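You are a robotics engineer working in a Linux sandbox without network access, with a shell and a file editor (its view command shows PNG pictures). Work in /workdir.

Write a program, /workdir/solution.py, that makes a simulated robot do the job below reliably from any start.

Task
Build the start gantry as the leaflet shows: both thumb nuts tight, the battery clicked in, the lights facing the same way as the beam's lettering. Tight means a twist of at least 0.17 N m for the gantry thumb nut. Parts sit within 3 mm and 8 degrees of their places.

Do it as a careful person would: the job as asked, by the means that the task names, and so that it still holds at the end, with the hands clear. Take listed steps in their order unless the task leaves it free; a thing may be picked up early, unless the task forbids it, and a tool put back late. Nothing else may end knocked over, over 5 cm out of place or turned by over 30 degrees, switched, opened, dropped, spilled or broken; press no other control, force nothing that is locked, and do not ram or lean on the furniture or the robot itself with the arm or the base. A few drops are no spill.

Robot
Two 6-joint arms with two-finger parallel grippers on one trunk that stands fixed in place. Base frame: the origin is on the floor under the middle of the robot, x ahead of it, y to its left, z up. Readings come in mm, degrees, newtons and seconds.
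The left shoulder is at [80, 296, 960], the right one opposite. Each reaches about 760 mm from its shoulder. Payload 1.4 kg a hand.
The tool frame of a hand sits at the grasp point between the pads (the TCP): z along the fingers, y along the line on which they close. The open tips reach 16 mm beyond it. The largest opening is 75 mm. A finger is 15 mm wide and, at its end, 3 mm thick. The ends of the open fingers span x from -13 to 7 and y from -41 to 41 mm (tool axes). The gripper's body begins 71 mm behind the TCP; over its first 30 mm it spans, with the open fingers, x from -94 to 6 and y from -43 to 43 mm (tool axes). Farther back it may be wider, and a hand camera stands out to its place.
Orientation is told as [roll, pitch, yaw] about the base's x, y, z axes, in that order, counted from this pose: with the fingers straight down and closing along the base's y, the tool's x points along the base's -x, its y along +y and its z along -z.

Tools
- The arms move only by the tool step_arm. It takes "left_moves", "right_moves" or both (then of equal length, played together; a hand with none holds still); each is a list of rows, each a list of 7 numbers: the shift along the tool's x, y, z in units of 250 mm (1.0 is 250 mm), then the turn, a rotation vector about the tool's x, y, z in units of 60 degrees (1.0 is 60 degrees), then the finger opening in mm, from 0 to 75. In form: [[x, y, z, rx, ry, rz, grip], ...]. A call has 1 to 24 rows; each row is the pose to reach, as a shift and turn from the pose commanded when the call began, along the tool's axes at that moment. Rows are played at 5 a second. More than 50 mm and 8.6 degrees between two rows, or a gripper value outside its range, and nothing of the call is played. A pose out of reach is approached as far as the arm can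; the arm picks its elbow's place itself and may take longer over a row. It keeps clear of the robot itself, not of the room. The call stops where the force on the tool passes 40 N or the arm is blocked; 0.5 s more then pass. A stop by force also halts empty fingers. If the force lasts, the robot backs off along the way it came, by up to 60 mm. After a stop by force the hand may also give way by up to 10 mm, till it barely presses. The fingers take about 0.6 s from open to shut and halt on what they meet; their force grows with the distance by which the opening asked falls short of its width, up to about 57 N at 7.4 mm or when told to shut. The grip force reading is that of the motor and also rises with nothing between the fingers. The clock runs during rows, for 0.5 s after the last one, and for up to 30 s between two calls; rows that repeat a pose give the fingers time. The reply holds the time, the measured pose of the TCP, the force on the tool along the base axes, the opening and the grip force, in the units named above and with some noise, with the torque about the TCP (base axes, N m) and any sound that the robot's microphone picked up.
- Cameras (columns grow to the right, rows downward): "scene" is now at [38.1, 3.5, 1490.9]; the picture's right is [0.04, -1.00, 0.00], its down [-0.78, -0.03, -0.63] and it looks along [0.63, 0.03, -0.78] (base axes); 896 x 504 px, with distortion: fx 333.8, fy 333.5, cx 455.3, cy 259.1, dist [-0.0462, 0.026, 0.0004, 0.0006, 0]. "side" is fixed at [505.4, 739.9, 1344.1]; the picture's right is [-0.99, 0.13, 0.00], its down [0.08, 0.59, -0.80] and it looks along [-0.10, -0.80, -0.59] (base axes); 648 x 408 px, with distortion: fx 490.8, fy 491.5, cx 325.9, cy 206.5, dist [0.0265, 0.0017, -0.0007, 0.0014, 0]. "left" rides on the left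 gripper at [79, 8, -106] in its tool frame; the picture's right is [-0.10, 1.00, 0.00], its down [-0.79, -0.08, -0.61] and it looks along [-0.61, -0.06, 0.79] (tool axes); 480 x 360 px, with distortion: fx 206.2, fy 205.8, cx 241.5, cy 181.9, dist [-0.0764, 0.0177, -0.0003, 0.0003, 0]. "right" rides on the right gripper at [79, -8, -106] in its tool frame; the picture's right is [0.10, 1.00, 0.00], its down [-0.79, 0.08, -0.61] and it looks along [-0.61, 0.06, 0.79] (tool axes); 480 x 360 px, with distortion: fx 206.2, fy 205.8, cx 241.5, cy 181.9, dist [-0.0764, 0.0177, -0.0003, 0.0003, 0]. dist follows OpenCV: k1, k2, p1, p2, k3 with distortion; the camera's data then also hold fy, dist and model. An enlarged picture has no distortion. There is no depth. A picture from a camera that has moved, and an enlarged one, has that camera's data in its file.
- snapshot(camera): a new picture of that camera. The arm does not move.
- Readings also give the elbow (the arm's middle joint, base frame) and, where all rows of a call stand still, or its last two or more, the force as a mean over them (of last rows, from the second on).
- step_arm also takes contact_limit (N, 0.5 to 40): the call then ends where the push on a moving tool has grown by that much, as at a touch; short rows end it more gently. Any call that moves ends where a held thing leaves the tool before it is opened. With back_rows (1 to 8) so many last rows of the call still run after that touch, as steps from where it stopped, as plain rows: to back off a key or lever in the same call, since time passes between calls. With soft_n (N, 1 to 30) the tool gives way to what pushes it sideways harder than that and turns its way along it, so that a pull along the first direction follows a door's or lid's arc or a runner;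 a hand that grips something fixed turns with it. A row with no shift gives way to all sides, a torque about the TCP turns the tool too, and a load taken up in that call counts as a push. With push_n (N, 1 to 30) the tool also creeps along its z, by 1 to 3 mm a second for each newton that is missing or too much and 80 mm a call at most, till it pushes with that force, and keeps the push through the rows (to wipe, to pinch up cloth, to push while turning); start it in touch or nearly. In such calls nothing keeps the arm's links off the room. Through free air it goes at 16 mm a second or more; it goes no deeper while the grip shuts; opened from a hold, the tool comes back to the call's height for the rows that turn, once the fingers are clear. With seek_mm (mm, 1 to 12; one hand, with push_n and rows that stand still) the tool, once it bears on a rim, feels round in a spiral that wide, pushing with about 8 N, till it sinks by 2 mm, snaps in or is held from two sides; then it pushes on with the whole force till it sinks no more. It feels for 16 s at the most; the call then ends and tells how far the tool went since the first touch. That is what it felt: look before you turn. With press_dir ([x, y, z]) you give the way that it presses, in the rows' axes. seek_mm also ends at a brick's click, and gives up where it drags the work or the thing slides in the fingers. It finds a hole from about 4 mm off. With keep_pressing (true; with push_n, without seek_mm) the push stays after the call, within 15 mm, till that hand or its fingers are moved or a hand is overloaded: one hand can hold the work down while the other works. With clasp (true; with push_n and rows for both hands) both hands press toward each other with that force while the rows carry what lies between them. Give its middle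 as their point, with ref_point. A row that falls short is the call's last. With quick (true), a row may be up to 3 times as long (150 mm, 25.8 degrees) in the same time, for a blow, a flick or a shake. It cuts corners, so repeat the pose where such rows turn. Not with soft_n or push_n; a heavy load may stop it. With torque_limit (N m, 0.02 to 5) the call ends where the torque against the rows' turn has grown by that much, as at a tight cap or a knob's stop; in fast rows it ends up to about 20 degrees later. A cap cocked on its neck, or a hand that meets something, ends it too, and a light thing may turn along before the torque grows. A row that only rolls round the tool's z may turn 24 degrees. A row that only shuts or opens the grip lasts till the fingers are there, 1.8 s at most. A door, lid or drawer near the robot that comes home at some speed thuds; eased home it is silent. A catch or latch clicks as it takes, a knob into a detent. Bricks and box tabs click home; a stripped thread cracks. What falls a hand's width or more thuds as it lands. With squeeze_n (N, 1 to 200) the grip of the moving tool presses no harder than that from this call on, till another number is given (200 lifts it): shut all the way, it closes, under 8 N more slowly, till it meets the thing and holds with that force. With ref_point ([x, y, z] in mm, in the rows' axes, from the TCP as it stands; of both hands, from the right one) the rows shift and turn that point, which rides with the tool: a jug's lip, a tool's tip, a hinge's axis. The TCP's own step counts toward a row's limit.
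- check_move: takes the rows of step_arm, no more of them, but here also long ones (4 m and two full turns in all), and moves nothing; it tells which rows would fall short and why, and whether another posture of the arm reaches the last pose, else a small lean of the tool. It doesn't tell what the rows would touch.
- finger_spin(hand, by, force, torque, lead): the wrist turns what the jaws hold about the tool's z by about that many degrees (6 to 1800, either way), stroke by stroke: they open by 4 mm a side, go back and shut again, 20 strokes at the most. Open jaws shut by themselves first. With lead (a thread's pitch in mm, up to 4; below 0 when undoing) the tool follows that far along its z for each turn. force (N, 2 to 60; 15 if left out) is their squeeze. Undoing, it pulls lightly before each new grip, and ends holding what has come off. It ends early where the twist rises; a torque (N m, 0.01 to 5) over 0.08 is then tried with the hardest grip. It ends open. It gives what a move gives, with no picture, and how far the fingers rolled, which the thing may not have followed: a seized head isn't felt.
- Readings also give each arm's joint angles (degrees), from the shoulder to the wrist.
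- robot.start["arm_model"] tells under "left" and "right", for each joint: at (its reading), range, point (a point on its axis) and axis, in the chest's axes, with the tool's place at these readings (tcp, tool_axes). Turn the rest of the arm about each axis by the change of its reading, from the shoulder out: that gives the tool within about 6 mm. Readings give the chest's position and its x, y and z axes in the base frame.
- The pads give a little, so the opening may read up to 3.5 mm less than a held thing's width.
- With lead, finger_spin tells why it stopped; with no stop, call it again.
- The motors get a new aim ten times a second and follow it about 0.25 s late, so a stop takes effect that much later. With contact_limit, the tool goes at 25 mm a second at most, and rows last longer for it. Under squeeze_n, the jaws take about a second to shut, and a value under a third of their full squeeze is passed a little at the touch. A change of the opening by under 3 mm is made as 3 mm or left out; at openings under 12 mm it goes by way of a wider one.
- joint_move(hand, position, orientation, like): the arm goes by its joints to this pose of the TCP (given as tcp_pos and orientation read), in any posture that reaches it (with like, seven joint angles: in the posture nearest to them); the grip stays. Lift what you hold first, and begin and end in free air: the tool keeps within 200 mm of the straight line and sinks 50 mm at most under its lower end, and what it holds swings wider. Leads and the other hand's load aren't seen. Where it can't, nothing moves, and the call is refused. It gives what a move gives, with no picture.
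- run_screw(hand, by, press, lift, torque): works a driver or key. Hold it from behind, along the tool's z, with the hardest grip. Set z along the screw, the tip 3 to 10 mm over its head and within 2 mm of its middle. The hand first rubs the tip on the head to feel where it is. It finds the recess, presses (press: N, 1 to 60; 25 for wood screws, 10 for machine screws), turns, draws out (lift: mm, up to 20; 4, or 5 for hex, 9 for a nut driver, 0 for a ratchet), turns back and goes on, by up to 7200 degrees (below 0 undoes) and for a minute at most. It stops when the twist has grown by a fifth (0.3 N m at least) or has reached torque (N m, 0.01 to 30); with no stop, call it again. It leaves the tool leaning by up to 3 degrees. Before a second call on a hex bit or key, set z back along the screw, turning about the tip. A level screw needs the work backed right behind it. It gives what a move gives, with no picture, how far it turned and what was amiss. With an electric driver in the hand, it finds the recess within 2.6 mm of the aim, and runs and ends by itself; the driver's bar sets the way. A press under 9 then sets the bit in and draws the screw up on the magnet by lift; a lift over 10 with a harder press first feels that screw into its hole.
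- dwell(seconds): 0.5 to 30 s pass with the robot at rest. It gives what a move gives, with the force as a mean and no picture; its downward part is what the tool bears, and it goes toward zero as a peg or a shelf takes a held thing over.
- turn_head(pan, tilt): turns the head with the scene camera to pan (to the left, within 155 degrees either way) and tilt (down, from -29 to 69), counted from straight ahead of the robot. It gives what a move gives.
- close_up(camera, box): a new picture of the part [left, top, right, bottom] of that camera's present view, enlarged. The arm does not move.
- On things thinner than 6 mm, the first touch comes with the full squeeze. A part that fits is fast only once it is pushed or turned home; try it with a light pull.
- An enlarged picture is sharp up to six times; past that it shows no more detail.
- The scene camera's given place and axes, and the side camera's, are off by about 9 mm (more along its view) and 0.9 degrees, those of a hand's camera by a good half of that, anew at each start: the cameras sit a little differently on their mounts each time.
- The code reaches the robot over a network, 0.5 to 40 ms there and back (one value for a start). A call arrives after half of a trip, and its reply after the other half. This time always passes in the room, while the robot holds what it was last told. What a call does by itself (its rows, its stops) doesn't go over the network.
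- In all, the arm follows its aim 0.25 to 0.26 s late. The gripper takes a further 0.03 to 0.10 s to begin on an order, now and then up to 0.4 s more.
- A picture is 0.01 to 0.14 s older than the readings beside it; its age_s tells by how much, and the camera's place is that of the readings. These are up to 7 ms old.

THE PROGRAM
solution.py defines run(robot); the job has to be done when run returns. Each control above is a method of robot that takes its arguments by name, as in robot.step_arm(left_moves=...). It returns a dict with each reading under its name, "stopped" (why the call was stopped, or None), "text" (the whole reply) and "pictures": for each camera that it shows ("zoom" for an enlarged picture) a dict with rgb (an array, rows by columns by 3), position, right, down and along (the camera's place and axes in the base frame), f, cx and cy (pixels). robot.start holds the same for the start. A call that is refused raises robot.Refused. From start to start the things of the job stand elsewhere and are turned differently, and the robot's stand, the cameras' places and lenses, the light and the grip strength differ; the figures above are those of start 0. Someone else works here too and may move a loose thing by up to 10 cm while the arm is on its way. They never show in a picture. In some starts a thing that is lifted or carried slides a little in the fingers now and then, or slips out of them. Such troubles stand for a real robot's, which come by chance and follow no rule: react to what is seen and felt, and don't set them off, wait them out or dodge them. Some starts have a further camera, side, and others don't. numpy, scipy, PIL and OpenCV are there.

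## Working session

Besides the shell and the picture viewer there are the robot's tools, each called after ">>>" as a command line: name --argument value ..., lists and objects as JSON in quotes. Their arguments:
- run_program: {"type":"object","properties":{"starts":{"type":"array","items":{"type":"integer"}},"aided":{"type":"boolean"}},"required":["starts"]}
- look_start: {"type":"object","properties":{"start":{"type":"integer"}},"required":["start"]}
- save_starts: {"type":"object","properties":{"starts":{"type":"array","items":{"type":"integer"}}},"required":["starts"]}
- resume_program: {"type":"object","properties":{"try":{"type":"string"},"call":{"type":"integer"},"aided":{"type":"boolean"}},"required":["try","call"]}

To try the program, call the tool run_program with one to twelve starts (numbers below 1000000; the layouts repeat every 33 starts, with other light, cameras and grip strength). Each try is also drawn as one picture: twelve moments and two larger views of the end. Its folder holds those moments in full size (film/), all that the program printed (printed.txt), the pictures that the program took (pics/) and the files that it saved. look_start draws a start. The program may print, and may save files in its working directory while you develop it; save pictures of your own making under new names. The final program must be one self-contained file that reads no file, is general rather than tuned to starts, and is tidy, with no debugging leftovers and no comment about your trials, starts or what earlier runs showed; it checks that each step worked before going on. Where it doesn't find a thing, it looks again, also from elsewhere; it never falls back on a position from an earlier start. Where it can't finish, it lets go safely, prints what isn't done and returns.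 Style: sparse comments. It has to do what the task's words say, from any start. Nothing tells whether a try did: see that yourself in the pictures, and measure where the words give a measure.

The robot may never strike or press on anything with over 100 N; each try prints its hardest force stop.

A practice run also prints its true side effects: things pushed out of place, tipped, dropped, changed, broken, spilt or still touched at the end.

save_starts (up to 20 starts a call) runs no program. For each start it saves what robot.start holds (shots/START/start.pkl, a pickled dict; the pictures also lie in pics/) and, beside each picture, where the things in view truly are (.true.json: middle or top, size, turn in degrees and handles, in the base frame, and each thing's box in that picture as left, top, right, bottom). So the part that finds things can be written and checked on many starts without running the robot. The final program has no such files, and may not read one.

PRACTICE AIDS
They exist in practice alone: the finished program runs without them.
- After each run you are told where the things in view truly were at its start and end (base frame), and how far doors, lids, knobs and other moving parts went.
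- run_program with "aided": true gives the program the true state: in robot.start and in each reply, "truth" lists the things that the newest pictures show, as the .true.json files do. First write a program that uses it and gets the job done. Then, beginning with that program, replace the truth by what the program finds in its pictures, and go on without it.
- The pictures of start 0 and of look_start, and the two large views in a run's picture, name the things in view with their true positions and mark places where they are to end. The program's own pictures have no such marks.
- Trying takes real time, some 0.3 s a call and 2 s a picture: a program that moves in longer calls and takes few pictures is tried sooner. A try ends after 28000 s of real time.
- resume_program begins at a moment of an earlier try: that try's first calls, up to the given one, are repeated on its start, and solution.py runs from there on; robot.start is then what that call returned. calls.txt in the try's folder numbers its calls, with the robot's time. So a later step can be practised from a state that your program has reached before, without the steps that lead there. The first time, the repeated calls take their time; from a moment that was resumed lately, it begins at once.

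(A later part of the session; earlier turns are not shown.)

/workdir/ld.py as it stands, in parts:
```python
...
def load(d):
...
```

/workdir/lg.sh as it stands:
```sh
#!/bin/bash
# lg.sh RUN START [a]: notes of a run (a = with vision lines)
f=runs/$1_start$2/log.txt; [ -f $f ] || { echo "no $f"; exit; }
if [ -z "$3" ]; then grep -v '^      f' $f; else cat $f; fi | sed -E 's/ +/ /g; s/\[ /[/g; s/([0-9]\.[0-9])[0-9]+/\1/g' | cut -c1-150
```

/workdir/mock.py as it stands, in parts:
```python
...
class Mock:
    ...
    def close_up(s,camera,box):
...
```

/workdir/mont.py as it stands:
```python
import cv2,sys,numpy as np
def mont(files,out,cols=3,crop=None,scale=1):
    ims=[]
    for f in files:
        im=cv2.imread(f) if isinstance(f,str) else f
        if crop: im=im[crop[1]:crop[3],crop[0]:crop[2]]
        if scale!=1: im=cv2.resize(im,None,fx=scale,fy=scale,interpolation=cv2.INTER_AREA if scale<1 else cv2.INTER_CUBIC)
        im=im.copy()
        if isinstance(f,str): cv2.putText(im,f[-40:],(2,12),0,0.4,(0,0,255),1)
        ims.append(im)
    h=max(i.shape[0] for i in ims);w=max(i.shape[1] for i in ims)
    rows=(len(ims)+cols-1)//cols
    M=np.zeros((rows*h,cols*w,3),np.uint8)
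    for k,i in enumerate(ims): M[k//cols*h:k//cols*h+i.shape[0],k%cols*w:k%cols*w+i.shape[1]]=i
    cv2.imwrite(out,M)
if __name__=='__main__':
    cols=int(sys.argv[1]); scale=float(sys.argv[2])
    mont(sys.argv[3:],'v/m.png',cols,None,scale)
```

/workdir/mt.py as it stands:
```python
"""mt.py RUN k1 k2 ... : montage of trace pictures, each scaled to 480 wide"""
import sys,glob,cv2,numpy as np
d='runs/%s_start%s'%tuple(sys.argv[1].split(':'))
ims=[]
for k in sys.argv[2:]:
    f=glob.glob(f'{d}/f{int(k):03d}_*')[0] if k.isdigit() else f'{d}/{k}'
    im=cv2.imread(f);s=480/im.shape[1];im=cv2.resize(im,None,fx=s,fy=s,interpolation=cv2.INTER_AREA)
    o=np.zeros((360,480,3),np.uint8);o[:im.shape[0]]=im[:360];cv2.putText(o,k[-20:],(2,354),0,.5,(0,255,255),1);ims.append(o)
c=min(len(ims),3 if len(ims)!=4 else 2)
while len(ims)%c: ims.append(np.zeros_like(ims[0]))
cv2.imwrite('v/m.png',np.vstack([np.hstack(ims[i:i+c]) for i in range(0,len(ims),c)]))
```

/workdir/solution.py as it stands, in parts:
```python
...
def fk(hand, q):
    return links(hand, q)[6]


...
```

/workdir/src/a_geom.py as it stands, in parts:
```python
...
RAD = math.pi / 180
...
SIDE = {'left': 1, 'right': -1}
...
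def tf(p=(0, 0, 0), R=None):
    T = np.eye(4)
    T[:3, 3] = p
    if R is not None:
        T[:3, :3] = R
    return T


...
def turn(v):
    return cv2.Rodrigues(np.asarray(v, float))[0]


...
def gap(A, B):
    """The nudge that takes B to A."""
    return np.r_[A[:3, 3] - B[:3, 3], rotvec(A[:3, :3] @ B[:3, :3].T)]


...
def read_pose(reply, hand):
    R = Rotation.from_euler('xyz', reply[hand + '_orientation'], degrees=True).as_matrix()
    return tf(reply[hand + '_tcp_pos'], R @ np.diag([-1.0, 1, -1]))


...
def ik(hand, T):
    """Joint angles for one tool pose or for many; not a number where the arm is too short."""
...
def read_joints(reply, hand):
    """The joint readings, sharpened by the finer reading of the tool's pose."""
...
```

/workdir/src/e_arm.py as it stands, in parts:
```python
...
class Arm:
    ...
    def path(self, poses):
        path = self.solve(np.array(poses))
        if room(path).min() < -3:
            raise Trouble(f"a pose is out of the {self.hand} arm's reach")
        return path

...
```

```bash
cd /workdir && ./lg.sh 024 3 a | awk '/ 1115 \[950/,/ 1163 /' | cut -c1-120 | head -24; ./lg.sh 024 3 | grep -n -E 'green|SAYS' | head -30; ls runs/024_start3 | grep -v -E '^f[0-9]' | head -40; tail -25 runs/024_start3/printed.txt | cut -c1-250
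```

```text
 1115 [950] pressed [0.0 0. 0.5 -3.1 -0.4 -0.2]
 f442 956 t1120 left beam b0.8 c1.0 L658 [0.7 0.9 1.4 0.1 -0.2 0.2]
 f443 956 t1120 left battery b0.8 c0.7 L215 [-1. 0.2 0.9 1.7 2.2 -0.6]
 f444 958 t1120 right beam b0.7 c0.4 L579 [0.3 0.2 -0.6 -0.1 0. -0.1]
 f445 958 t1120 right battery b0.7 c0.6 L133 [0.4 -0.1 -0.1 -0.7 -3.5 0.3]
 1120 [958] seated True [0.0 -0.0 0.8 -1.6 -1.1 -0.1]
 1120 [958] == click right cost 1.8 tilt 15
 f446 963 t1129 right base b0.7 c0.6 L720 [0.3 -0.5 -0.3 -0.2 -0. -0.1]
 f447 965 t1132 right battery b0.8 c0.7 L125 [1.1 0.2 2.4 -1.6 -1.9 0.4]
 f448 969 t1136 right battery b0.3 c0.6 L125 [-3.1 -2.2 5.5 3. -5.2 5. ]
 1136 [969] TROUBLE the battery is no longer there
 1140 [972] SAYS ['heard: thud, thud, thud']
 f449 974 t1140 scene beam b0.8 c0.9 L1982 [1.7 0.6 1.4 -0.1 -0.5 0.1]
 f450 974 t1140 scene battery b0.1 c-0.6 L69 [2.4 -0.9 7.1 0.5 1.3 0.7]
 f451 977 t1143 right beam b0.7 c0.7 L1244 [-2.1 0.5 -1.1 0.2 0.3 -0. ]
 f452 977 t1143 right battery b0.0 c-0.9 L87 [1.8 0.3 -0.6 -0. 1.5 0.4]
 f453 980 t1145 right beam b0.7 c0.8 L677 [-0.2 -0.4 -0.1 0.1 0.1 0. ]
 f454 980 t1145 right battery b0.4 c-0.7 L98 [0.4 -0.6 -1. 1.4 1.2 -0.1]
 f455 983 t1147 right beam b0.7 c0.8 L664 [-0.5 0.9 0.7 0.3 0.1 0.1]
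 f456 983 t1147 right battery b0.1 c-0.8 L98 [0.6 -0.4 -0. -0.5 -0.6 -0. ]
 f457 987 t1156 left beam b0.8 c0.9 L1047 [-0.2 0. 0.2 -0. 0.2 0.1]
 f458 987 t1156 left battery b0.0 c-0.9 L181 [-1.9 -1.2 -6.8 -2.5 -4.8 5. ]
 f459 990 t1160 left beam b0.8 c0.9 L1145 [-0.3 -0.4 0.1 -0.1 0.2 0.1]
 f460 990 t1160 left battery b0.1 c-0.9 L204 [-0. 4.8 -5.3 9. 7.2 12. ]
106: 712 [662] SAYS stopped in row 22 (right hand): the torque grew by the amount asked; the commanded pose is []
123: 800 [754] SAYS stopped in row 3 (left hand): the torque grew by the amount asked; the commanded pose is n []
149: 1035 [858] SAYS stopped in row 13 (left hand): the torque grew by the amount asked; the commanded pose is []
167: 1140 [972] SAYS ['heard: thud, thud, thud']
170: 1165 [996] ['green light'] seem gone in scene camera
171: 1170 [1002] ['green light'] seem gone in scene camera
172: 1175 [1009] ['green light'] seem gone in right camera
174: 1213 [1056] ['green light'] seem gone in scene camera
175: 1218 [1062] ['green light'] seem gone in scene camera
176: 1222 [1069] ['green light'] seem gone in right camera
178: 1261 [1117] ['green light'] seem gone in scene camera
179: 1265 [1123] ['green light'] seem gone in scene camera
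180: 1270 [1130] ['green light'] seem gone in right camera
182: 1276 [1142] ['green light'] seem gone in scene camera
184: 1278 [1145] ['green light'] seem gone in scene camera
calls.txt
ck0000_get_ready.pkl
ck0044_make_room.pkl
ck0135_steptower1.pkl
ck0202_steptower2.pkl
ck0281_stepbeam.pkl
ck0337_stepnut1.pkl
ck0682_stepnut2.pkl
ck0878_stepbattery.pkl
film
film.png
log.pkl
log.txt
pics
printed.txt
solution.py
GAVE UP no way was found to bring the battery to its place
cpu 92
```

```bash
cd /workdir && python3 mt.py 024:3 443 445 446 447 448 450
```

```text
(no output)
```

View /workdir/v/m.png

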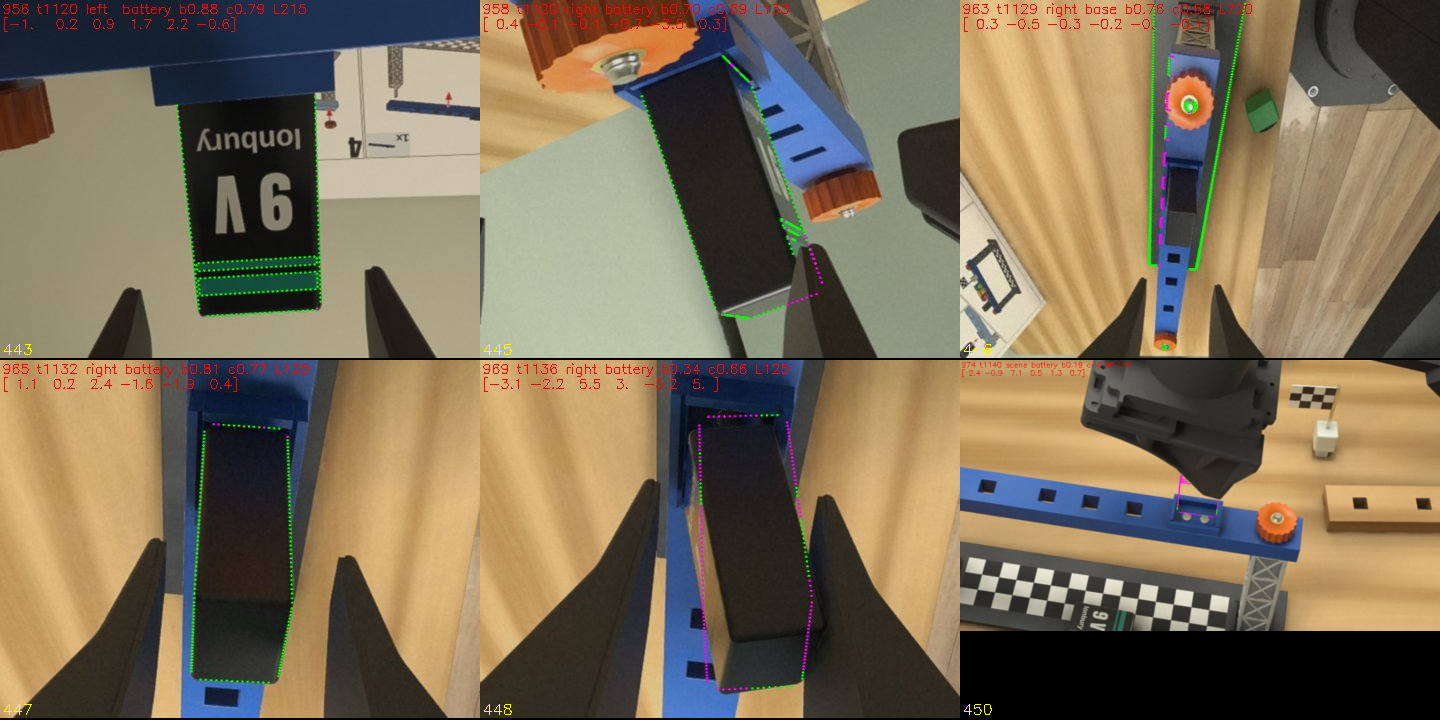

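```bash
cd /workdir && cat ld.py dev.py && sed -n '962,974p' runs/024_start3/calls.txt | cut -c1-200; python3 - <<'E'
from ld import load
import numpy as np
l=load('runs/024_start3')
for i in range(960,973):
    n,k,r=l[i]
    if n=='step_arm': print(i,r['t'],r['right_tcp_pos'],r['right_orientation'],r['right_width'],r['right_contact_force'],len(k['right_moves']))
E
```

```text
import pickle,glob,cv2,numpy as np,os
def load(d):
    log=pickle.load(open(d+'/log.pkl','rb'))
    fs=[f for f in sorted(glob.glob(d+'/pics/*.png'),key=lambda f:int(os.path.basename(f).split('_')[0])) if not os.path.basename(f).startswith('000')]
    k=0;last=None
    for i,(n,a,r) in enumerate(log):
        if 'left_tcp_pos' in r:last=r
        r['last']=last
        if i and r['pics']:
            r['file']=fs[k];k+=1;r['cam']=list(r['pics'].values())[0]
    return log
import pickle,glob,os,sys,json,time
DIM={}
def D(n,v): return DIM.setdefault(n,v)
for f in sorted(glob.glob('/workdir/src/*.py')): exec(compile(open(f).read(),f,'exec'))
from ld import load
from mont import mont
np.set_printoptions(precision=2,suppress=True,linewidth=200)
def campose(c):
    U,_,V=np.linalg.svd(np.array([c['right'],c['down'],c['along']]).T);return tf(c['position'],U@V)
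def mkview(r,pose=None):
    c=dict(r['cam']);c['rgb']=cv2.imread(r['file'])[...,::-1].copy()
    if 'dist' in c:
        K=np.array([[c['f'],0,c['cx']],[0,c['fy'],c['cy']],[0,0,1]]);K2=K.copy();K2[1,1]=c['f'];c['rgb']=cv2.undistort(c['rgb'],K,np.array(c['dist'],float),None,K2)
    return View(c,campose(c) if pose is None else pose,(195,158,104))
def draw(view,items,up=1,blockers=(),crop=None):
    im=np.clip(view.image[...,::-1],0,255).astype(np.uint8).copy()
    if up!=1: im=cv2.resize(im,None,fx=up,fy=up,interpolation=cv2.INTER_CUBIC)
    al=[]
    for shape,T in items:
        e=seen_edges(view,shape,T,blockers,.5)
        if e is None: continue
        b=edge_terms(view,e,T,.2)[3]
        for (u,v),k in zip((e['uv']+.5)*up-.5,b): cv2.circle(im,(int(u*16),int(v*16)),14,(0,255,0) if k>.5 else (255,0,255),-1,cv2.LINE_AA,4)
        al.append(e['uv']*up)
    if crop and al:
        al=np.vstack(al);c=(al.min(0)+al.max(0))/2;x=int(np.clip(c[0]-crop[0]/2,0,max(0,im.shape[1]-crop[0])));y=int(np.clip(c[1]-crop[1]/2,0,max(0,im.shape[0]-crop[1])));im=im[y:y+crop[1],x:x+crop[0]]
    return im
def shapes():
    return {'gantry base':base_shape(),'gantry beam':beam_shape(),'truss tower':tower_shape(),'gantry thumb nut':nut_shape(),'block battery':battery_shape(),'red start light':light_shape(RED),'yellow start light':light_shape(YELLOW),'green start light':light_shape(GREEN),'chequered flag':flag_shape()}
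def nearest_truth(r,th,name):
    v=campose(r['cam']);c=r['cam'];best=None
    for t in th:
        if t['name']==name:
            d=(t['centre']-v[:3,3])@v[:3,:3];e=np.hypot(d[0]/d[2]*c['f']+c['cx']-(448 if c['position'][2]>1400 else 240),d[1]/d[2]*c['f']+c['cy']-(252 if c['position'][2]>1400 else 180))
            if best is None or e<best[0]: best=(e,t)
    return best[1]
SC=np.array([1,1,1,RAD,RAD,RAD])
def spread(a,b): return np.linalg.inv(variance(a,b))
def dimfit(obs,keys,iters=4,widths=(1.2,.8,.5,.3,.2,.2),prior=1.0):
    """obs: list of dicts(views=[(view,maker)],T,belief,expected); makers build shapes from DIM."""
    d0=np.array([DIM[k] for k in keys],float);n=len(keys)
    for w in widths:
      for it in range(2):
        cache={}
        def get(mk):
            if mk not in cache:
                s=mk();ds=[]
                for k in keys:
                    DIM[k]+=1e-5;s2=mk();DIM[k]-=1e-5
                    ds.append((s2.edges[:,[0,1,2,15]]-s.edges[:,[0,1,2,15]])/1e-5 if len(s2.edges)==len(s.edges) else np.zeros((len(s.edges),4)))
                cache[mk]=(s,np.array(ds))
            return cache[mk]
        A=np.eye(n)/prior**2;b=(d0-np.array([DIM[k] for k in keys]))/prior**2;keep=[]
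        for o in obs:
            H=np.zeros((6+n,6+n));g=np.zeros(6+n);T=o['T'];bs=[]
            for v,mk in o['views']:
                s,ds=get(mk);e=seen_edges(v,s,T,o.get('blockers',()),2.5*w)
                if e is None: continue
                idx,bulge=LAST;r,J,wt,bk=edge_terms(v,e,T,w);bs.append(np.average(bk,weights=e['weight']))
                dP=(ds[:,idx,:3]+ds[:,idx,3:]*bulge)@T[:3,:3].T
                J=np.c_[J,(dP*J[:,:3]).sum(2).T];H+=(J.T*wt)@J;g+=(J.T*wt)@r
            o['b']=np.mean(bs) if bs else 0
            H[:6,:6]+=o['belief'];g[:6]+=o['belief']@gap(o['expected'],T);Hi=np.linalg.inv(H[:6,:6])
            A+=H[6:,6:]-H[6:,:6]@Hi@H[:6,6:];b+=g[6:]-H[6:,:6]@Hi@g[:6];keep.append((Hi,H[:6,6:],g[:6]))
        dd=np.linalg.solve(A,b)
        for k,x in zip(keys,dd): DIM[k]+=x
        for o,(Hi,B,g) in zip(obs,keep): o['T']=nudged(o['T'],Hi@(g-B@dd))
    print('  '.join(f'{k} {DIM[k]:.2f}({s:.2f})' for k,s in zip(keys,np.sqrt(np.diag(np.linalg.inv(A))))),'| backed',np.array([o['b'] for o in obs]))
962 1129.5 s close_up
963 1132.0 s step_arm
964 1132.0 s close_up
965 1133.0 s step_arm
966 1134.3 s step_arm
967 1135.8 s step_arm
968 1135.9 s close_up
969 1136.9 s step_arm
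970 1137.8 s step_arm
971 1139.8 s step_arm
972 1139.8 s close_up
973 1139.8 s close_up
974 1143.0 s step_arm
960 1129.4 [410.7, -66.5, 1002.9] [-1.3, -14.2, 81.5] 31.0 [-1.2, -0.1, -1.0] 10
963 1132.0 [410.9, -64.4, 939.5] [-0.6, -14.2, 80.8] 31.0 [-0.1, -1.0, -1.1] 9
965 1133.0 [409.5, -56.8, 939.8] [-1.2, -14.6, 82.6] 31.0 [1.7, 1.8, 0.9] 2
966 1134.3 [411.8, -63.0, 940.2] [-2.6, -12.7, 81.8] 31.0 [1.2, -0.7, -0.8] 4
967 1135.8 [411.2, -56.4, 919.5] [-2.5, -13.0, 81.8] 31.0 [-1.5, -1.1, -0.8] 5Traceback (most recent call last):
  File "<stdin>", line 6, in <module>
KeyError: 'right_moves'
```

```bash
cd /workdir && cat > t32.py <<'E'
from dev import *
for d in sorted(glob.glob('runs/01[89]_*')+glob.glob('runs/02[0-4]_*')):
    if not os.path.exists(d+'/log.pkl'): continue
    l=pickle.load(open(d+'/log.pkl','rb'))
    aim={h:read_pose(l[0][2],h) for h in SIDE};last=l[0][2]
    ck=0
    for i,(n,k,r) in enumerate(l[1:],1):
        if n=='joint_move' and 'refused' not in r: aim[k['hand']]=read_pose(r,k['hand'])
        if n!='step_arm' or 'refused' in r: continue
        for h in SIDE:
            if h+'_moves' in k:
                rows=np.array(k[h+'_moves']);P=[aim[h]@tf(x[:3]*250,turn(x[3:6]*60*RAD)) for x in rows]
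                aim[h]=P[-1];g=gap(aim[h],read_pose(r,h))
                if r['stopped']: aim[h]=read_pose(r,h)
                if 'blocked' in (r['stopped'] or '') or np.linalg.norm(g[:3])>95:
                    print(d[5:],i,(r['stopped'] or '')[:18],len(rows),'lag',g[:3].round(),(np.linalg.norm(g[3:])/RAD).round(),'q',((ik(h,P[-1])-read_joints(r,h))/RAD).round(),r[h+'_contact_force'])
E
python3 t32.py | cut -c1-170 | head -40
```

```text
020_start7 104  5 lag [-41.  34. -91.] 17.0 q [ 0. 10.  6.  1.  2.  0.] [-3.3, 1.1, 31.6]
020_start7 105 stopped in row 1 ( 5 lag [ -49.   41. -111.] 20.0 q [ 0. 12.  7.  1.  3.  1.] [0.2, -0.8, 4.1]
020_start7 133 stopped in row 5 ( 5 lag [ -40.   32. -100.] 17.0 q [-0. 11.  7. -0.  2.  1.] [-0.6, -1.4, 3.1]
020_start7 239  5 lag [-41.  33. -88.] 16.0 q [ 0. 10.  7. -1.  2.  1.] [-1.2, 0.2, 36.5]
020_start7 275 stopped in row 5 ( 5 lag [-49.  37. -95.] 19.0 q [-0. 11.  7.  1.  2.  1.] [0.3, -0.8, 5.0]
020_start7 306  5 lag [-41.  30. -87.] 16.0 q [ 0. 10.  7. -1.  1.  1.] [-0.1, 0.3, 36.3]
024_start11 58 stopped in row 7 ( 22 lag [-121. -255.  -82.] 5.0 q [-36. -25.  63. -31.   2. -32.] [-0.7, 0.1, -0.5]
```

```bash
cd /workdir && cp solution.py v/solution_024.py && python3 - <<'E'
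from ld import load
l=load('runs/024_start3')
ks=[l[i][1] for i in (965,966,967)]
box=l[964][1]['box']
open('solution.py','w').write(f'''
import cv2
KS={ks!r}
def run(robot):
    n=[0]
    def pic():
        p=robot.close_up(camera='right',box={box})['pictures']['zoom']['rgb']
        cv2.imwrite(f'w{{n[0]}}.png',p[...,::-1]);n[0]+=1
    pic()
    for k in range(3):
        robot.dwell(seconds=3);pic()
    for k in KS[:2]:
        robot.step_arm(**k);pic()
    robot.step_arm(**KS[2]);pic()
    robot.dwell(seconds=3);pic()
''')
E
```

```text
(no output)
```

>>> resume_program --try "024_start3" --call 964

```text
start 3: the program ran to its end; ended at 1150 s after 15 calls; force stops 0; side effects: gantry battery is still touched; picture: runs/025_start3/film.png
truly, at the start (base frame, mm): gantry base middle [616.0, 41.0, 820.0], turned 87.0 degrees; gantry beam middle [493.0, 15.0, 751.0], turned 81.0 degrees; truss tower middle [504.0, 228.0, 800.0], turned -63.0 degrees; truss tower middle [636.0, 341.0, 800.0], turned -119.0 degrees; red start light middle [357.0, -188.0, 760.0], turned 9.0 degrees; yellow start light middle [409.0, 73.0, 760.0], turned 163.0 degrees; green start light middle [348.0, -50.0, 760.0], turned -151.0 degrees; chequered flag middle [580.0, -165.0, 784.0], turned 86.0 degrees; gantry thumb nut middle [375.0, 138.0, 746.0], turned -32.0 degrees; gantry thumb nut middle [737.0, 370.0, 746.0], turned -128.0 degrees; block battery middle [437.0, 222.0, 749.0], turned 104.0 degrees
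truly, at the end (base frame, mm): gantry base middle [427.0, 16.0, 820.0], turned 81.0 degrees; gantry beam middle [427.0, 16.0, 878.0], turned 80.0 degrees; truss tower middle [448.0, 139.0, 807.0], turned -99.0 degrees; truss tower middle [406.0, -107.0, 807.0], turned -99.0 degrees; red start light middle [357.0, -188.0, 760.0], turned 9.0 degrees; yellow start light middle [413.0, -423.0, 760.0], turned 29.0 degrees; green start light middle [348.0, -50.0, 760.0], turned -151.0 degrees; chequered flag middle [580.0, -165.0, 784.0], turned 86.0 degrees; gantry thumb nut middle [406.0, -107.0, 889.0], turned -76.0 degrees; gantry thumb nut middle [447.0, 140.0, 889.0], turned -112.0 degrees; block battery middle [410.0, -51.0, 913.0], turned 79.0 degrees; start gantry leaflet middle [757.0, 40.0, 883.0], turned -90.0 degrees
truly, parts that move: pedal bin lid turns from 0 (shut) to 94 (open) degrees: -0 at the start, -0 to -0 on the way, -0 at the end
```

```bash
cd /workdir && ls runs/025_start3 && python3 mt.py 025:3 w0.png w3.png w4.png w5.png w6.png w7.png
```

```text
calls.txt
film
film.png
pics
printed.txt
solution.py
w0.png
w1.png
w2.png
w3.png
w4.png
w5.png
w6.png
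w7.png
```

View /workdir/v/m.png

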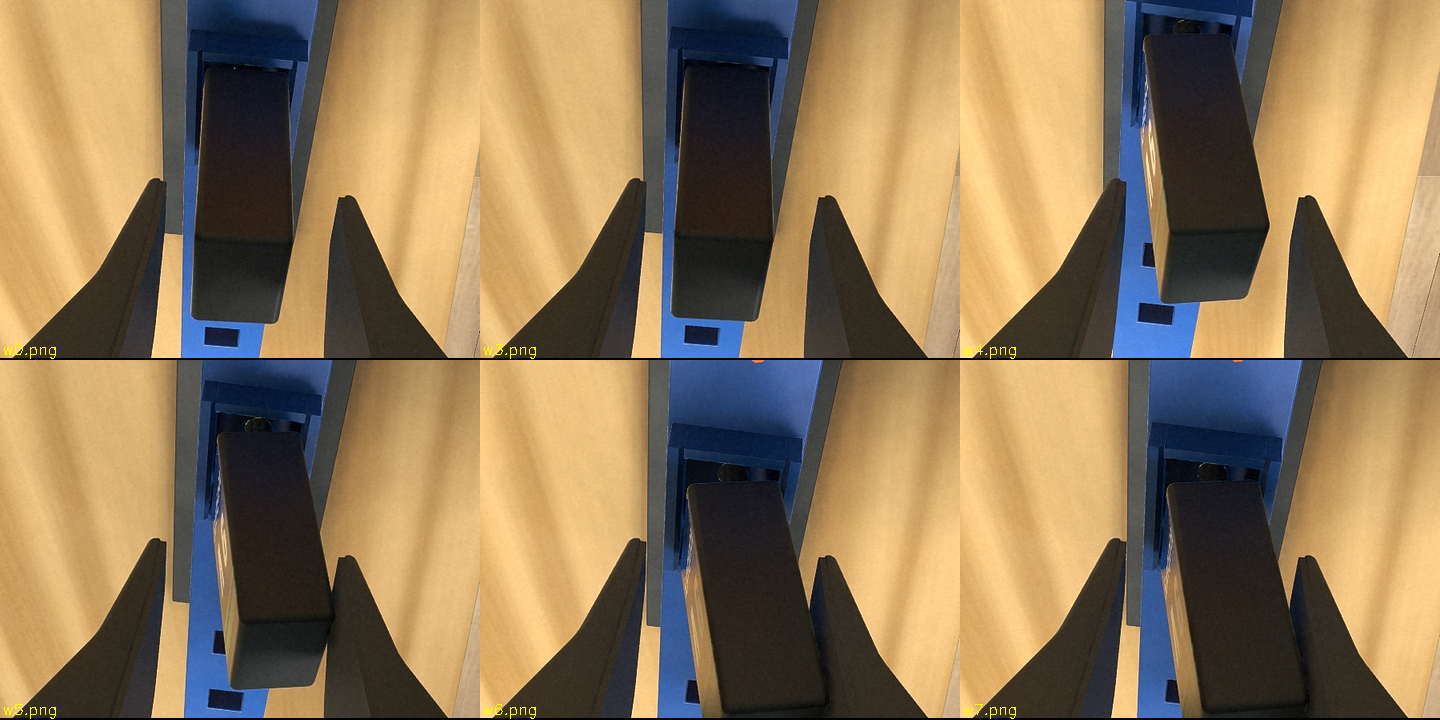

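```bash
cd /workdir && cp v/solution_024.py solution.py && cat > t33.py <<'E'
from dev import *
import sys
# taps: 2-row calls; list commanded pulse per joint and resulting step
rows=[]
for d in sorted(glob.glob('runs/024_*')):
    l=pickle.load(open(d+'/log.pkl','rb'))
    aim={h:read_pose(l[0][2],h) for h in SIDE};last=l[0][2]
    for i,(n,k,r) in enumerate(l[1:],1):
        if n=='joint_move' and 'refused' not in r: aim[k['hand']]=read_pose(r,k['hand'])
        if n=='step_arm' and 'refused' not in r:
          for h in SIDE:
            if h+'_moves' in k:
                R=np.array(k[h+'_moves']);P=[aim[h]@tf(x[:3]*250,turn(x[3:6]*60*RAD)) for x in R]
                q0=read_joints(last,h);q1=read_joints(r,h)
                if len(R)==2 and abs(R[0,:6]-R[1,:6]).max()>1e-3:
                    a,b=ik(h,P[0])-q0,ik(h,P[1])-q0
                    rows.append((d,i,a/RAD,b/RAD,(q1-q0)/RAD,gap(fk(h,q1),fk(h,q0+b))[:3],gap(fk(h,q0+b),fk(h,q0))[:3],(ik(h,aim[h])-q0)/RAD))
                aim[h]=read_pose(r,h) if r['stopped'] else P[-1]
        if 'left_tcp_pos' in r: last=r
pickle.dump(rows,open('v/taps.pkl','wb'))
print(len(rows))
for x in rows:
    if x[0].endswith('start3') and x[1]==965: print(*x,sep='\n')
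A=np.array([x[2] for x in rows]);B=np.array([x[3] for x in rows]);C=np.array([x[4] for x in rows]);E=np.array([x[5] for x in rows]);W=np.array([x[6] for x in rows])
for j in range(6):
    print('J',j+1,end=': ')
    for lo,hi in ((.02,.15),(.15,.3),(.3,.5),(.5,.8),(.8,1.3)):
        m=(abs(B[:,j])>lo)&(abs(B[:,j])<=hi)
        if m.any(): e=(C[m,j]-B[m,j])*np.sign(B[m,j]);print(f'[{m.sum()} p{abs(A[m,j]).mean():.1f} {e.mean():.2f}+-{e.std():.2f} max{e.max():.2f}]',end=' ')
    m=abs(B[:,j])<.02;print('idle',abs(C[m,j]).mean().round(3),abs(C[m,j]).max().round(2))
w=np.linalg.norm(W,axis=1);e=np.linalg.norm(E,axis=1)
for lo,hi in ((0,1),(1,2),(2,3),(3,5),(5,20)):
    m=(w>lo)&(w<=hi);print(lo,hi,m.sum(),np.percentile(e[m],[50,90,99,100]))
E
python3 t33.py
```

```text
1193
runs/024_start3
965
[ 2.76  0.06 -2.68 -1.73  0.09 -2.62]
[ 0.32  0.07 -0.53 -0.12  0.08 -0.53]
[ 1.02  0.   -0.03 -0.61 -0.05 -0.62]
[-2.66  3.9  -1.76]
[1.22 3.68 2.05]
[ 0.01  0.63 -1.08  0.53  0.06 -0.08]
J 1: [666 p0.0 -0.05+-0.06 max0.37] [35 p0.3 -0.19+-0.12 max0.24] [5 p3.1 0.63+-0.07 max0.73] [2 p4.7 0.46+-0.05 max0.51] [1 p0.8 -0.99+-0.00 max-0.99] idle 0.085 0.6
J 2: [203 p1.8 -0.06+-0.13 max0.74] [435 p2.9 -0.18+-0.16 max0.97] [283 p3.3 -0.20+-0.30 max0.90] [92 p2.9 -0.21+-0.45 max1.13] [82 p4.7 -0.28+-0.37 max1.15] idle 0.03 0.81
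J 3: [438 p0.1 -0.09+-0.12 max0.94] [244 p0.4 -0.15+-0.25 max2.08] [34 p1.2 -0.16+-0.48 max1.29] [23 p2.1 -0.37+-0.85 max2.88] [25 p1.1 -0.95+-0.04 max-0.77] idle 0.052 2.3
J 4: [500 p1.4 -0.02+-0.19 max0.86] [271 p2.1 -0.02+-0.26 max1.82] [119 p2.4 -0.01+-0.34 max1.15] [46 p2.6 -0.09+-0.54 max1.14] [16 p3.6 0.11+-0.53 max0.90] idle 0.058 0.57
J 5: [462 p1.0 -0.02+-0.16 max1.57] [180 p1.8 -0.07+-0.38 max1.74] [113 p2.3 -0.14+-0.42 max1.77] [111 p2.2 -0.31+-0.69 max1.77] [57 p4.0 -0.03+-0.72 max1.45] idle 0.069 1.74
J 6: [393 p0.7 -0.04+-0.10 max0.74] [286 p1.5 -0.04+-0.17 max0.71] [175 p2.0 -0.04+-0.21 max0.53] [121 p2.5 -0.01+-0.27 max0.46] [55 p3.6 0.08+-0.23 max0.57] idle 0.036 0.59
0 1 129 [0.54 1.25 2.53 3.88]
1 2 249 [1.32 2.18 4.34 6.77]
2 3 293 [2.55 3.4  5.15 6.79]
3 5 402 [ 3.38  4.87  6.3  13.37]
5 20 120 [ 5.15  7.71 10.25 10.62]
```

```bash
cd /workdir && ./lg.sh 024 6 | grep -v -E 'stroke off| nut \[|sunk|seen \[|felt|pressed|lowered|aligned|witness|width|wiggled|torque grew' | cut -c1-125 | awk 'NR<=48 || NR%6==0' | head -90
```

```text
 53 [44] site [340. 70.] 90 cost 10.6 from [512.2 -60.5]
 53 [44] == staging tower 1 blocking True later None left 4.4 to [480. 240. 740.]
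 73 [63] put down at height -1.6 off [-4.9 0.6 -1.2 0.2 1.1 0.1]
 77 [67] == staging beam blocking True later None left 7.7 to [380. 300. 740.]
 112 [91] put down at height -0.5 off [-4.8 -3.4 -0.0 -0.8 1.4 -0.2]
 116 [95] == staging flag blocking False later 13.1 right 13.6 to [329.7 -285.1 749. ]
 147 [117] put down at height -0.7 off [-6.7 -0.3 -0.7 0.0 2.0 0.0]
 151 [121] leaving battery None
 185 [149] carry sag {'left': np.float64(7.5), 'right': np.float64(7.8)} weight {'left': 4.0, 'right': 4.0} off [-0.4 -1.0 -7
 187 [150] carry sag {'left': np.float64(0.1), 'right': np.float64(1.2)} weight {'left': np.float64(6.1), 'right': np.float64
 191 [151] carry sag {'left': np.float64(-5.0), 'right': np.float64(-5.0)} weight {'left': np.float64(6.1), 'right': np.float
 195 [152] carry sag {'left': np.float64(-4.7), 'right': np.float64(-6.5)} weight {'left': np.float64(6.1), 'right': np.float
 205 [161] base off site [3.6 0.3 0.1 0.0 0.4 -0.3]
 205 [161] == shove battery left 3.0 tilt 10 by [-42.5 -73.6 0. ] 4
 234 [180] == shove battery left 3.0 tilt 30 by [-0. -45. 0.] 4
 257 [195] == shove battery left 3.0 tilt 30 by [22.5 38.9 0. ] 4
 281 [212] == tower 1: left cost 1.2 tilt 30 stop None
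 332 [285] seated True [0.5 0.7 0.1 0.2 -0.1 0.2]
 332 [286] == tower 2: left cost 1.3 tilt 45 stop None
 386 [357] seated True [0.7 -0.1 0.0 -0.0 -0.0 -0.0]
 386 [358] == beam: left cost 1.7 tilt 0 stop None
 430 [417] seated True [0.2 0.3 -0.1 -0.1 0.0 0.0]
 430 [418] == nut 1: left cost 2.7 tilt 15 stop None
 472 [468] seated True [-0.0 -0.0 0.5 -0.9 0.2 0.1 ]
 472 [468] == screw nut 1 left stroke 241.7
 504 [494] twists [0. 0.0 0.0 0.0 0.0 0.1 0.0] turned 13.2
 735 [603] twists [0. 0.1 0.2 0.2 0.2 0.2 0.2 0.2 0.3 0.3 0.3 0.3 0.3 0.4 0.3] turned 18.6
 739 [608] seated True [0.1 -0.0 0.8 -0.5 -1.0 -0.0]
 739 [609] == nut 2: left cost 2.9 tilt 30 stop None
 784 [669] seated True [-0.3 -0.3 0.5 -0.3 1.6 0.6]
 784 [669] == screw nut 2 right stroke 241.7
 817 [697] twists [0. 0.0 0.0 0.0 0.1 0.1 0.1 0.1] turned 12.7
 1064 [813] twists [0. 0.2 0.2 0.2 0.3 0.3 0.3 0.3 0.3 0.3 0.3 0.3 0.3 0.3 0.3 0.3 0.2 0.3 0.3 0.4 0.3] turned 25.8
 1067 [818] seated True [0.1 0.1 0.8 1.1 -1.0 -0.4]
 1067 [819] == shove battery left 2.9 tilt 30 by [-22.5 -38.9 0. ] 4
 1103 [842] == shove battery left 2.9 tilt 30 by [-22.5 -38.9 0. ] 4
 1130 [861] == shove battery left 3.0 tilt 10 by [0. 45. 0.] 4
 1157 [879] == shove battery left 3.0 tilt 10 by [0. 45. 0.] 4
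 1186 [899] == shove battery left 3.0 tilt 10 by [0. 45. 0.] 4
 1213 [917] == shove battery right 3.0 tilt 30 by [-0. -45. 0.] 4
 1240 [936] == shove battery left 3.0 tilt 10 by [0. 45. 0.] 4
 1266 [954] == shove battery left 3.0 tilt 10 by [0. 45. 0.] 4
 1294 [973] TROUBLE the battery was not brought into a fit grasp
 1297 [976] == shove battery right 3.0 tilt 30 by [-0. -45. 0.] 4
 1320 [992] == shove battery right 3.0 tilt 30 by [-0. -45. 0.] 4
 1343 [1008] == battery: right cost 5.4 tilt 29 stop [500. -117. 753.]
 1369 [1028] put down at height -2.1 off [-3.6 0.1 -1.8 -0.3 1.3 0.1]
 1373 [1033] == battery: right cost 1.5 tilt 30 stop None
 1476 [1157] seated True [0.3 0.5 0.2 1.3 0.2 0.2]
 2318 [2233] TROUBLE the yellow light did not go in
 3311 [3415] put down at height -3.8 off [-2.8 -0.9 -3.9 -0.0 0.7 -0.1]
 3351 [3452] TROUBLE no way was found to bring the flag to its place
```

View /workdir/runs/024_start6/film.png

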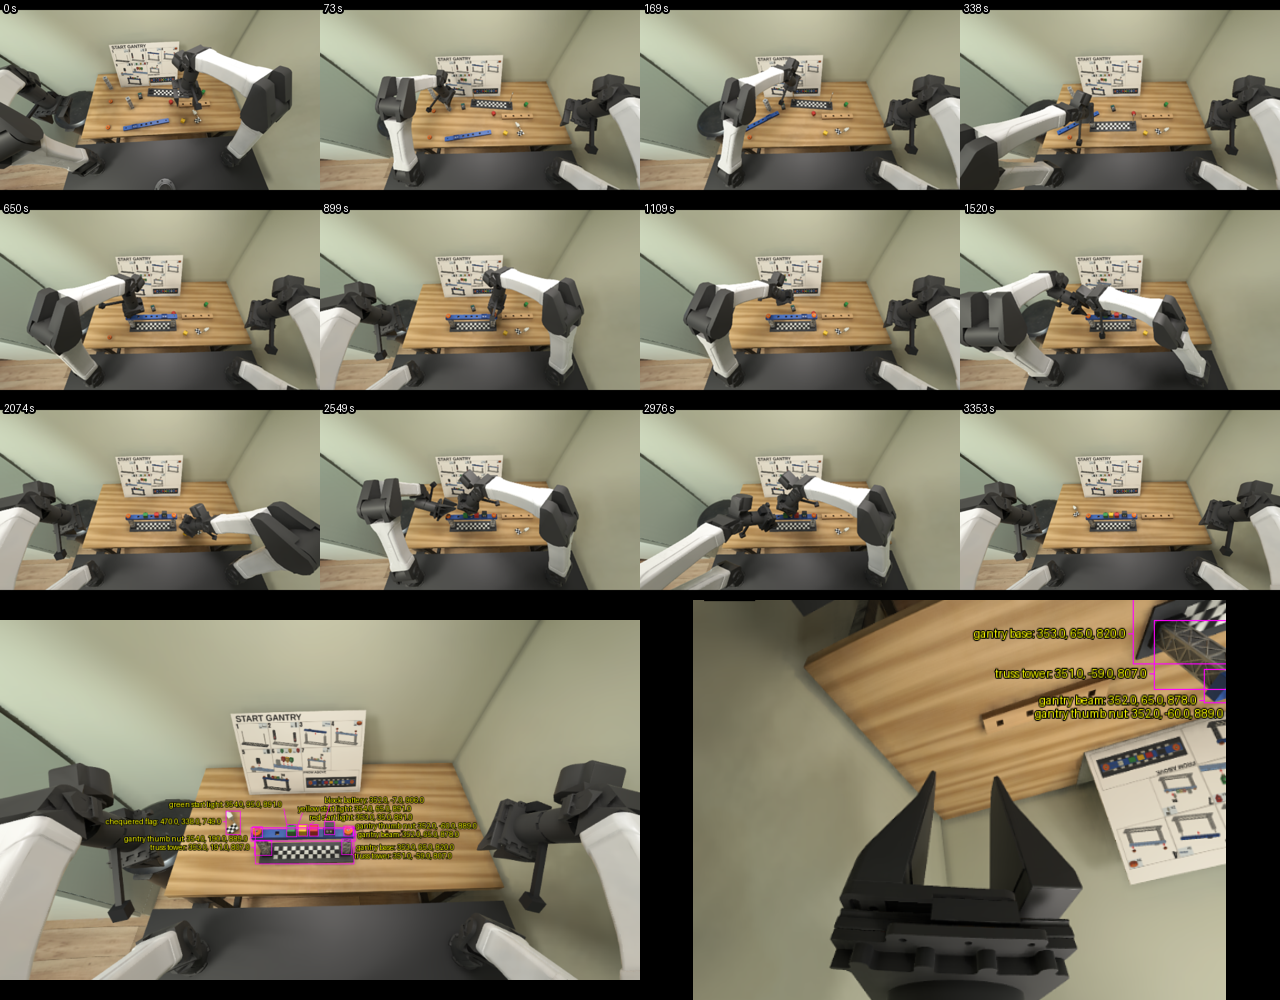

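```bash
cd /workdir && ./lg.sh 024 6 | awk '$1>1370' | grep -E '==|TROUBLE|put down|seated|SAYS|gone' | cut -c1-110 | head -70; ./lg.sh 024 6 | awk '$1>2190 && $1<2325' | cut -c1-125 | head -36
```

```text
 1373 [1033] == battery: right cost 1.5 tilt 30 stop None
 1379 [1036] ['battery'] seem gone in right camera
 1416 [1090] seated True [0.0 0.1 0.3 1.5 -0.3 0.3]
 1416 [1090] == click left cost 1.7 tilt 15
 1437 [1107] SAYS ['heard: snap']
 1441 [1111] == red light: right cost 1.5 tilt 15 stop None
 1476 [1157] seated True [0.3 0.5 0.2 1.3 0.2 0.2]
 1476 [1158] == green light: right cost 1.4 tilt 30 stop None
 1706 [1456] TROUBLE the green light did not go in
 1931 [1752] TROUBLE the green light did not go in
 2062 [1922] seated True [0.1 -0.1 0.2 -0.1 0.0 0.4]
 2062 [1923] == yellow light: right cost 1.6 tilt 30 stop None
 2318 [2233] TROUBLE the yellow light did not go in
 2579 [2530] TROUBLE the yellow light did not go in
 2834 [2826] TROUBLE the yellow light did not go in
 3015 [3082] seated True [0.1 0.3 0.7 -0.3 -0.1 -1.7 ]
 3015 [3083] == flag: left cost 8.5 tilt 29 stop [342.8 142.5 871.2]
 3294 [3402] TROUBLE the flag did not go in
 3311 [3415] put down at height -3.8 off [-2.8 -0.9 -3.9 -0.0 0.7 -0.1]
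 3315 [3420] == shove flag left 4.8 tilt 30 by [-73.6 -42.5 0. ] 4
 3341 [3440] TROUBLE no way was found to bring the flag to its place
 3344 [3443] TROUBLE no way was found to bring the flag to its place
 3346 [3446] TROUBLE no way was found to bring the flag to its place
 3348 [3449] TROUBLE no way was found to bring the flag to its place
 3351 [3452] TROUBLE no way was found to bring the flag to its place
 3353 [3455] TROUBLE no way was found to bring the flag to its place
 2202 [2082] aligned 3 [0.0 -0.8 17.8 0.0 -0.1 -0.1] way [0.1 0.1] sd [0.4 0.4 0.3 0.3 0.2 0.2]
 2204 [2083] sunk [0.3 -1.1 17.2 0.0 -0.1 -0.1]
 2208 [2084] wiggled [-1.5 -0.0 9.5 0.7 0.7 -0.2]
 2208 [2088] seen [-0.7 -0.0 10.4 0.6 0.5 -0.1]
 2208 [2088] felt [-2.1 -0.0 11.4 0.6 0.5 -0.1]
 2235 [2130] aligned 3 [1.5 -1.1 17.8 0.2 -0.3 -0.2] way [0.1 0.1] sd [0.4 0.4 0.3 0.3 0.2 0.2 ]
 2236 [2131] sunk [1.9 -1.4 17.0 0.1 -0.4 -0.2]
 2241 [2132] wiggled [-1.4 0.0 7.5 1.0 0.9 -0.4]
 2241 [2136] seen [-0.3 0.2 8.1 0.9 0.7 -0.3]
 2241 [2136] felt [-4.4 0.2 11.0 0.9 0.7 -0.3]
 2268 [2178] aligned 3 [0.6 0.3 17.8 -0.0 -0.1 -0.5] way [0.1 0.1] sd [0.4 0.4 0.2 0.3 0.1 0.2 ]
 2269 [2179] sunk [1.3 -0.2 17.4 -0.0 -0.2 -0.5]
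 2274 [2180] wiggled [-1.4 -0.2 9.5 0.3 0.9 -0.7]
 2274 [2184] seen [-0.8 -0.0 10.4 0.3 0.7 -0.7]
 2274 [2184] felt [-2.1 -0.0 11.4 0.3 0.7 -0.7]
 2310 [2226] aligned 3 [1.0 -3.8 25.7 -1.1 -1.0 0.0] way [0.0 0.1 ] sd [0.3 0.3 0.2 0.3 0.1 0.1]
 2311 [2227] sunk [1.3 -4.5 25.2 -1.2 -1.1 -0.0]
 2316 [2228] wiggled [-6.8 -5.3 14.3 -0.9 1.4 -0.7]
 2316 [2232] seen [-7.5 -5.6 14.7 -0.8 1.6 -0.9]
 2316 [2232] felt [-4.0 -5.7 12.0 -0.8 1.6 -0.9]
 2318 [2233] TROUBLE the yellow light did not go in
```

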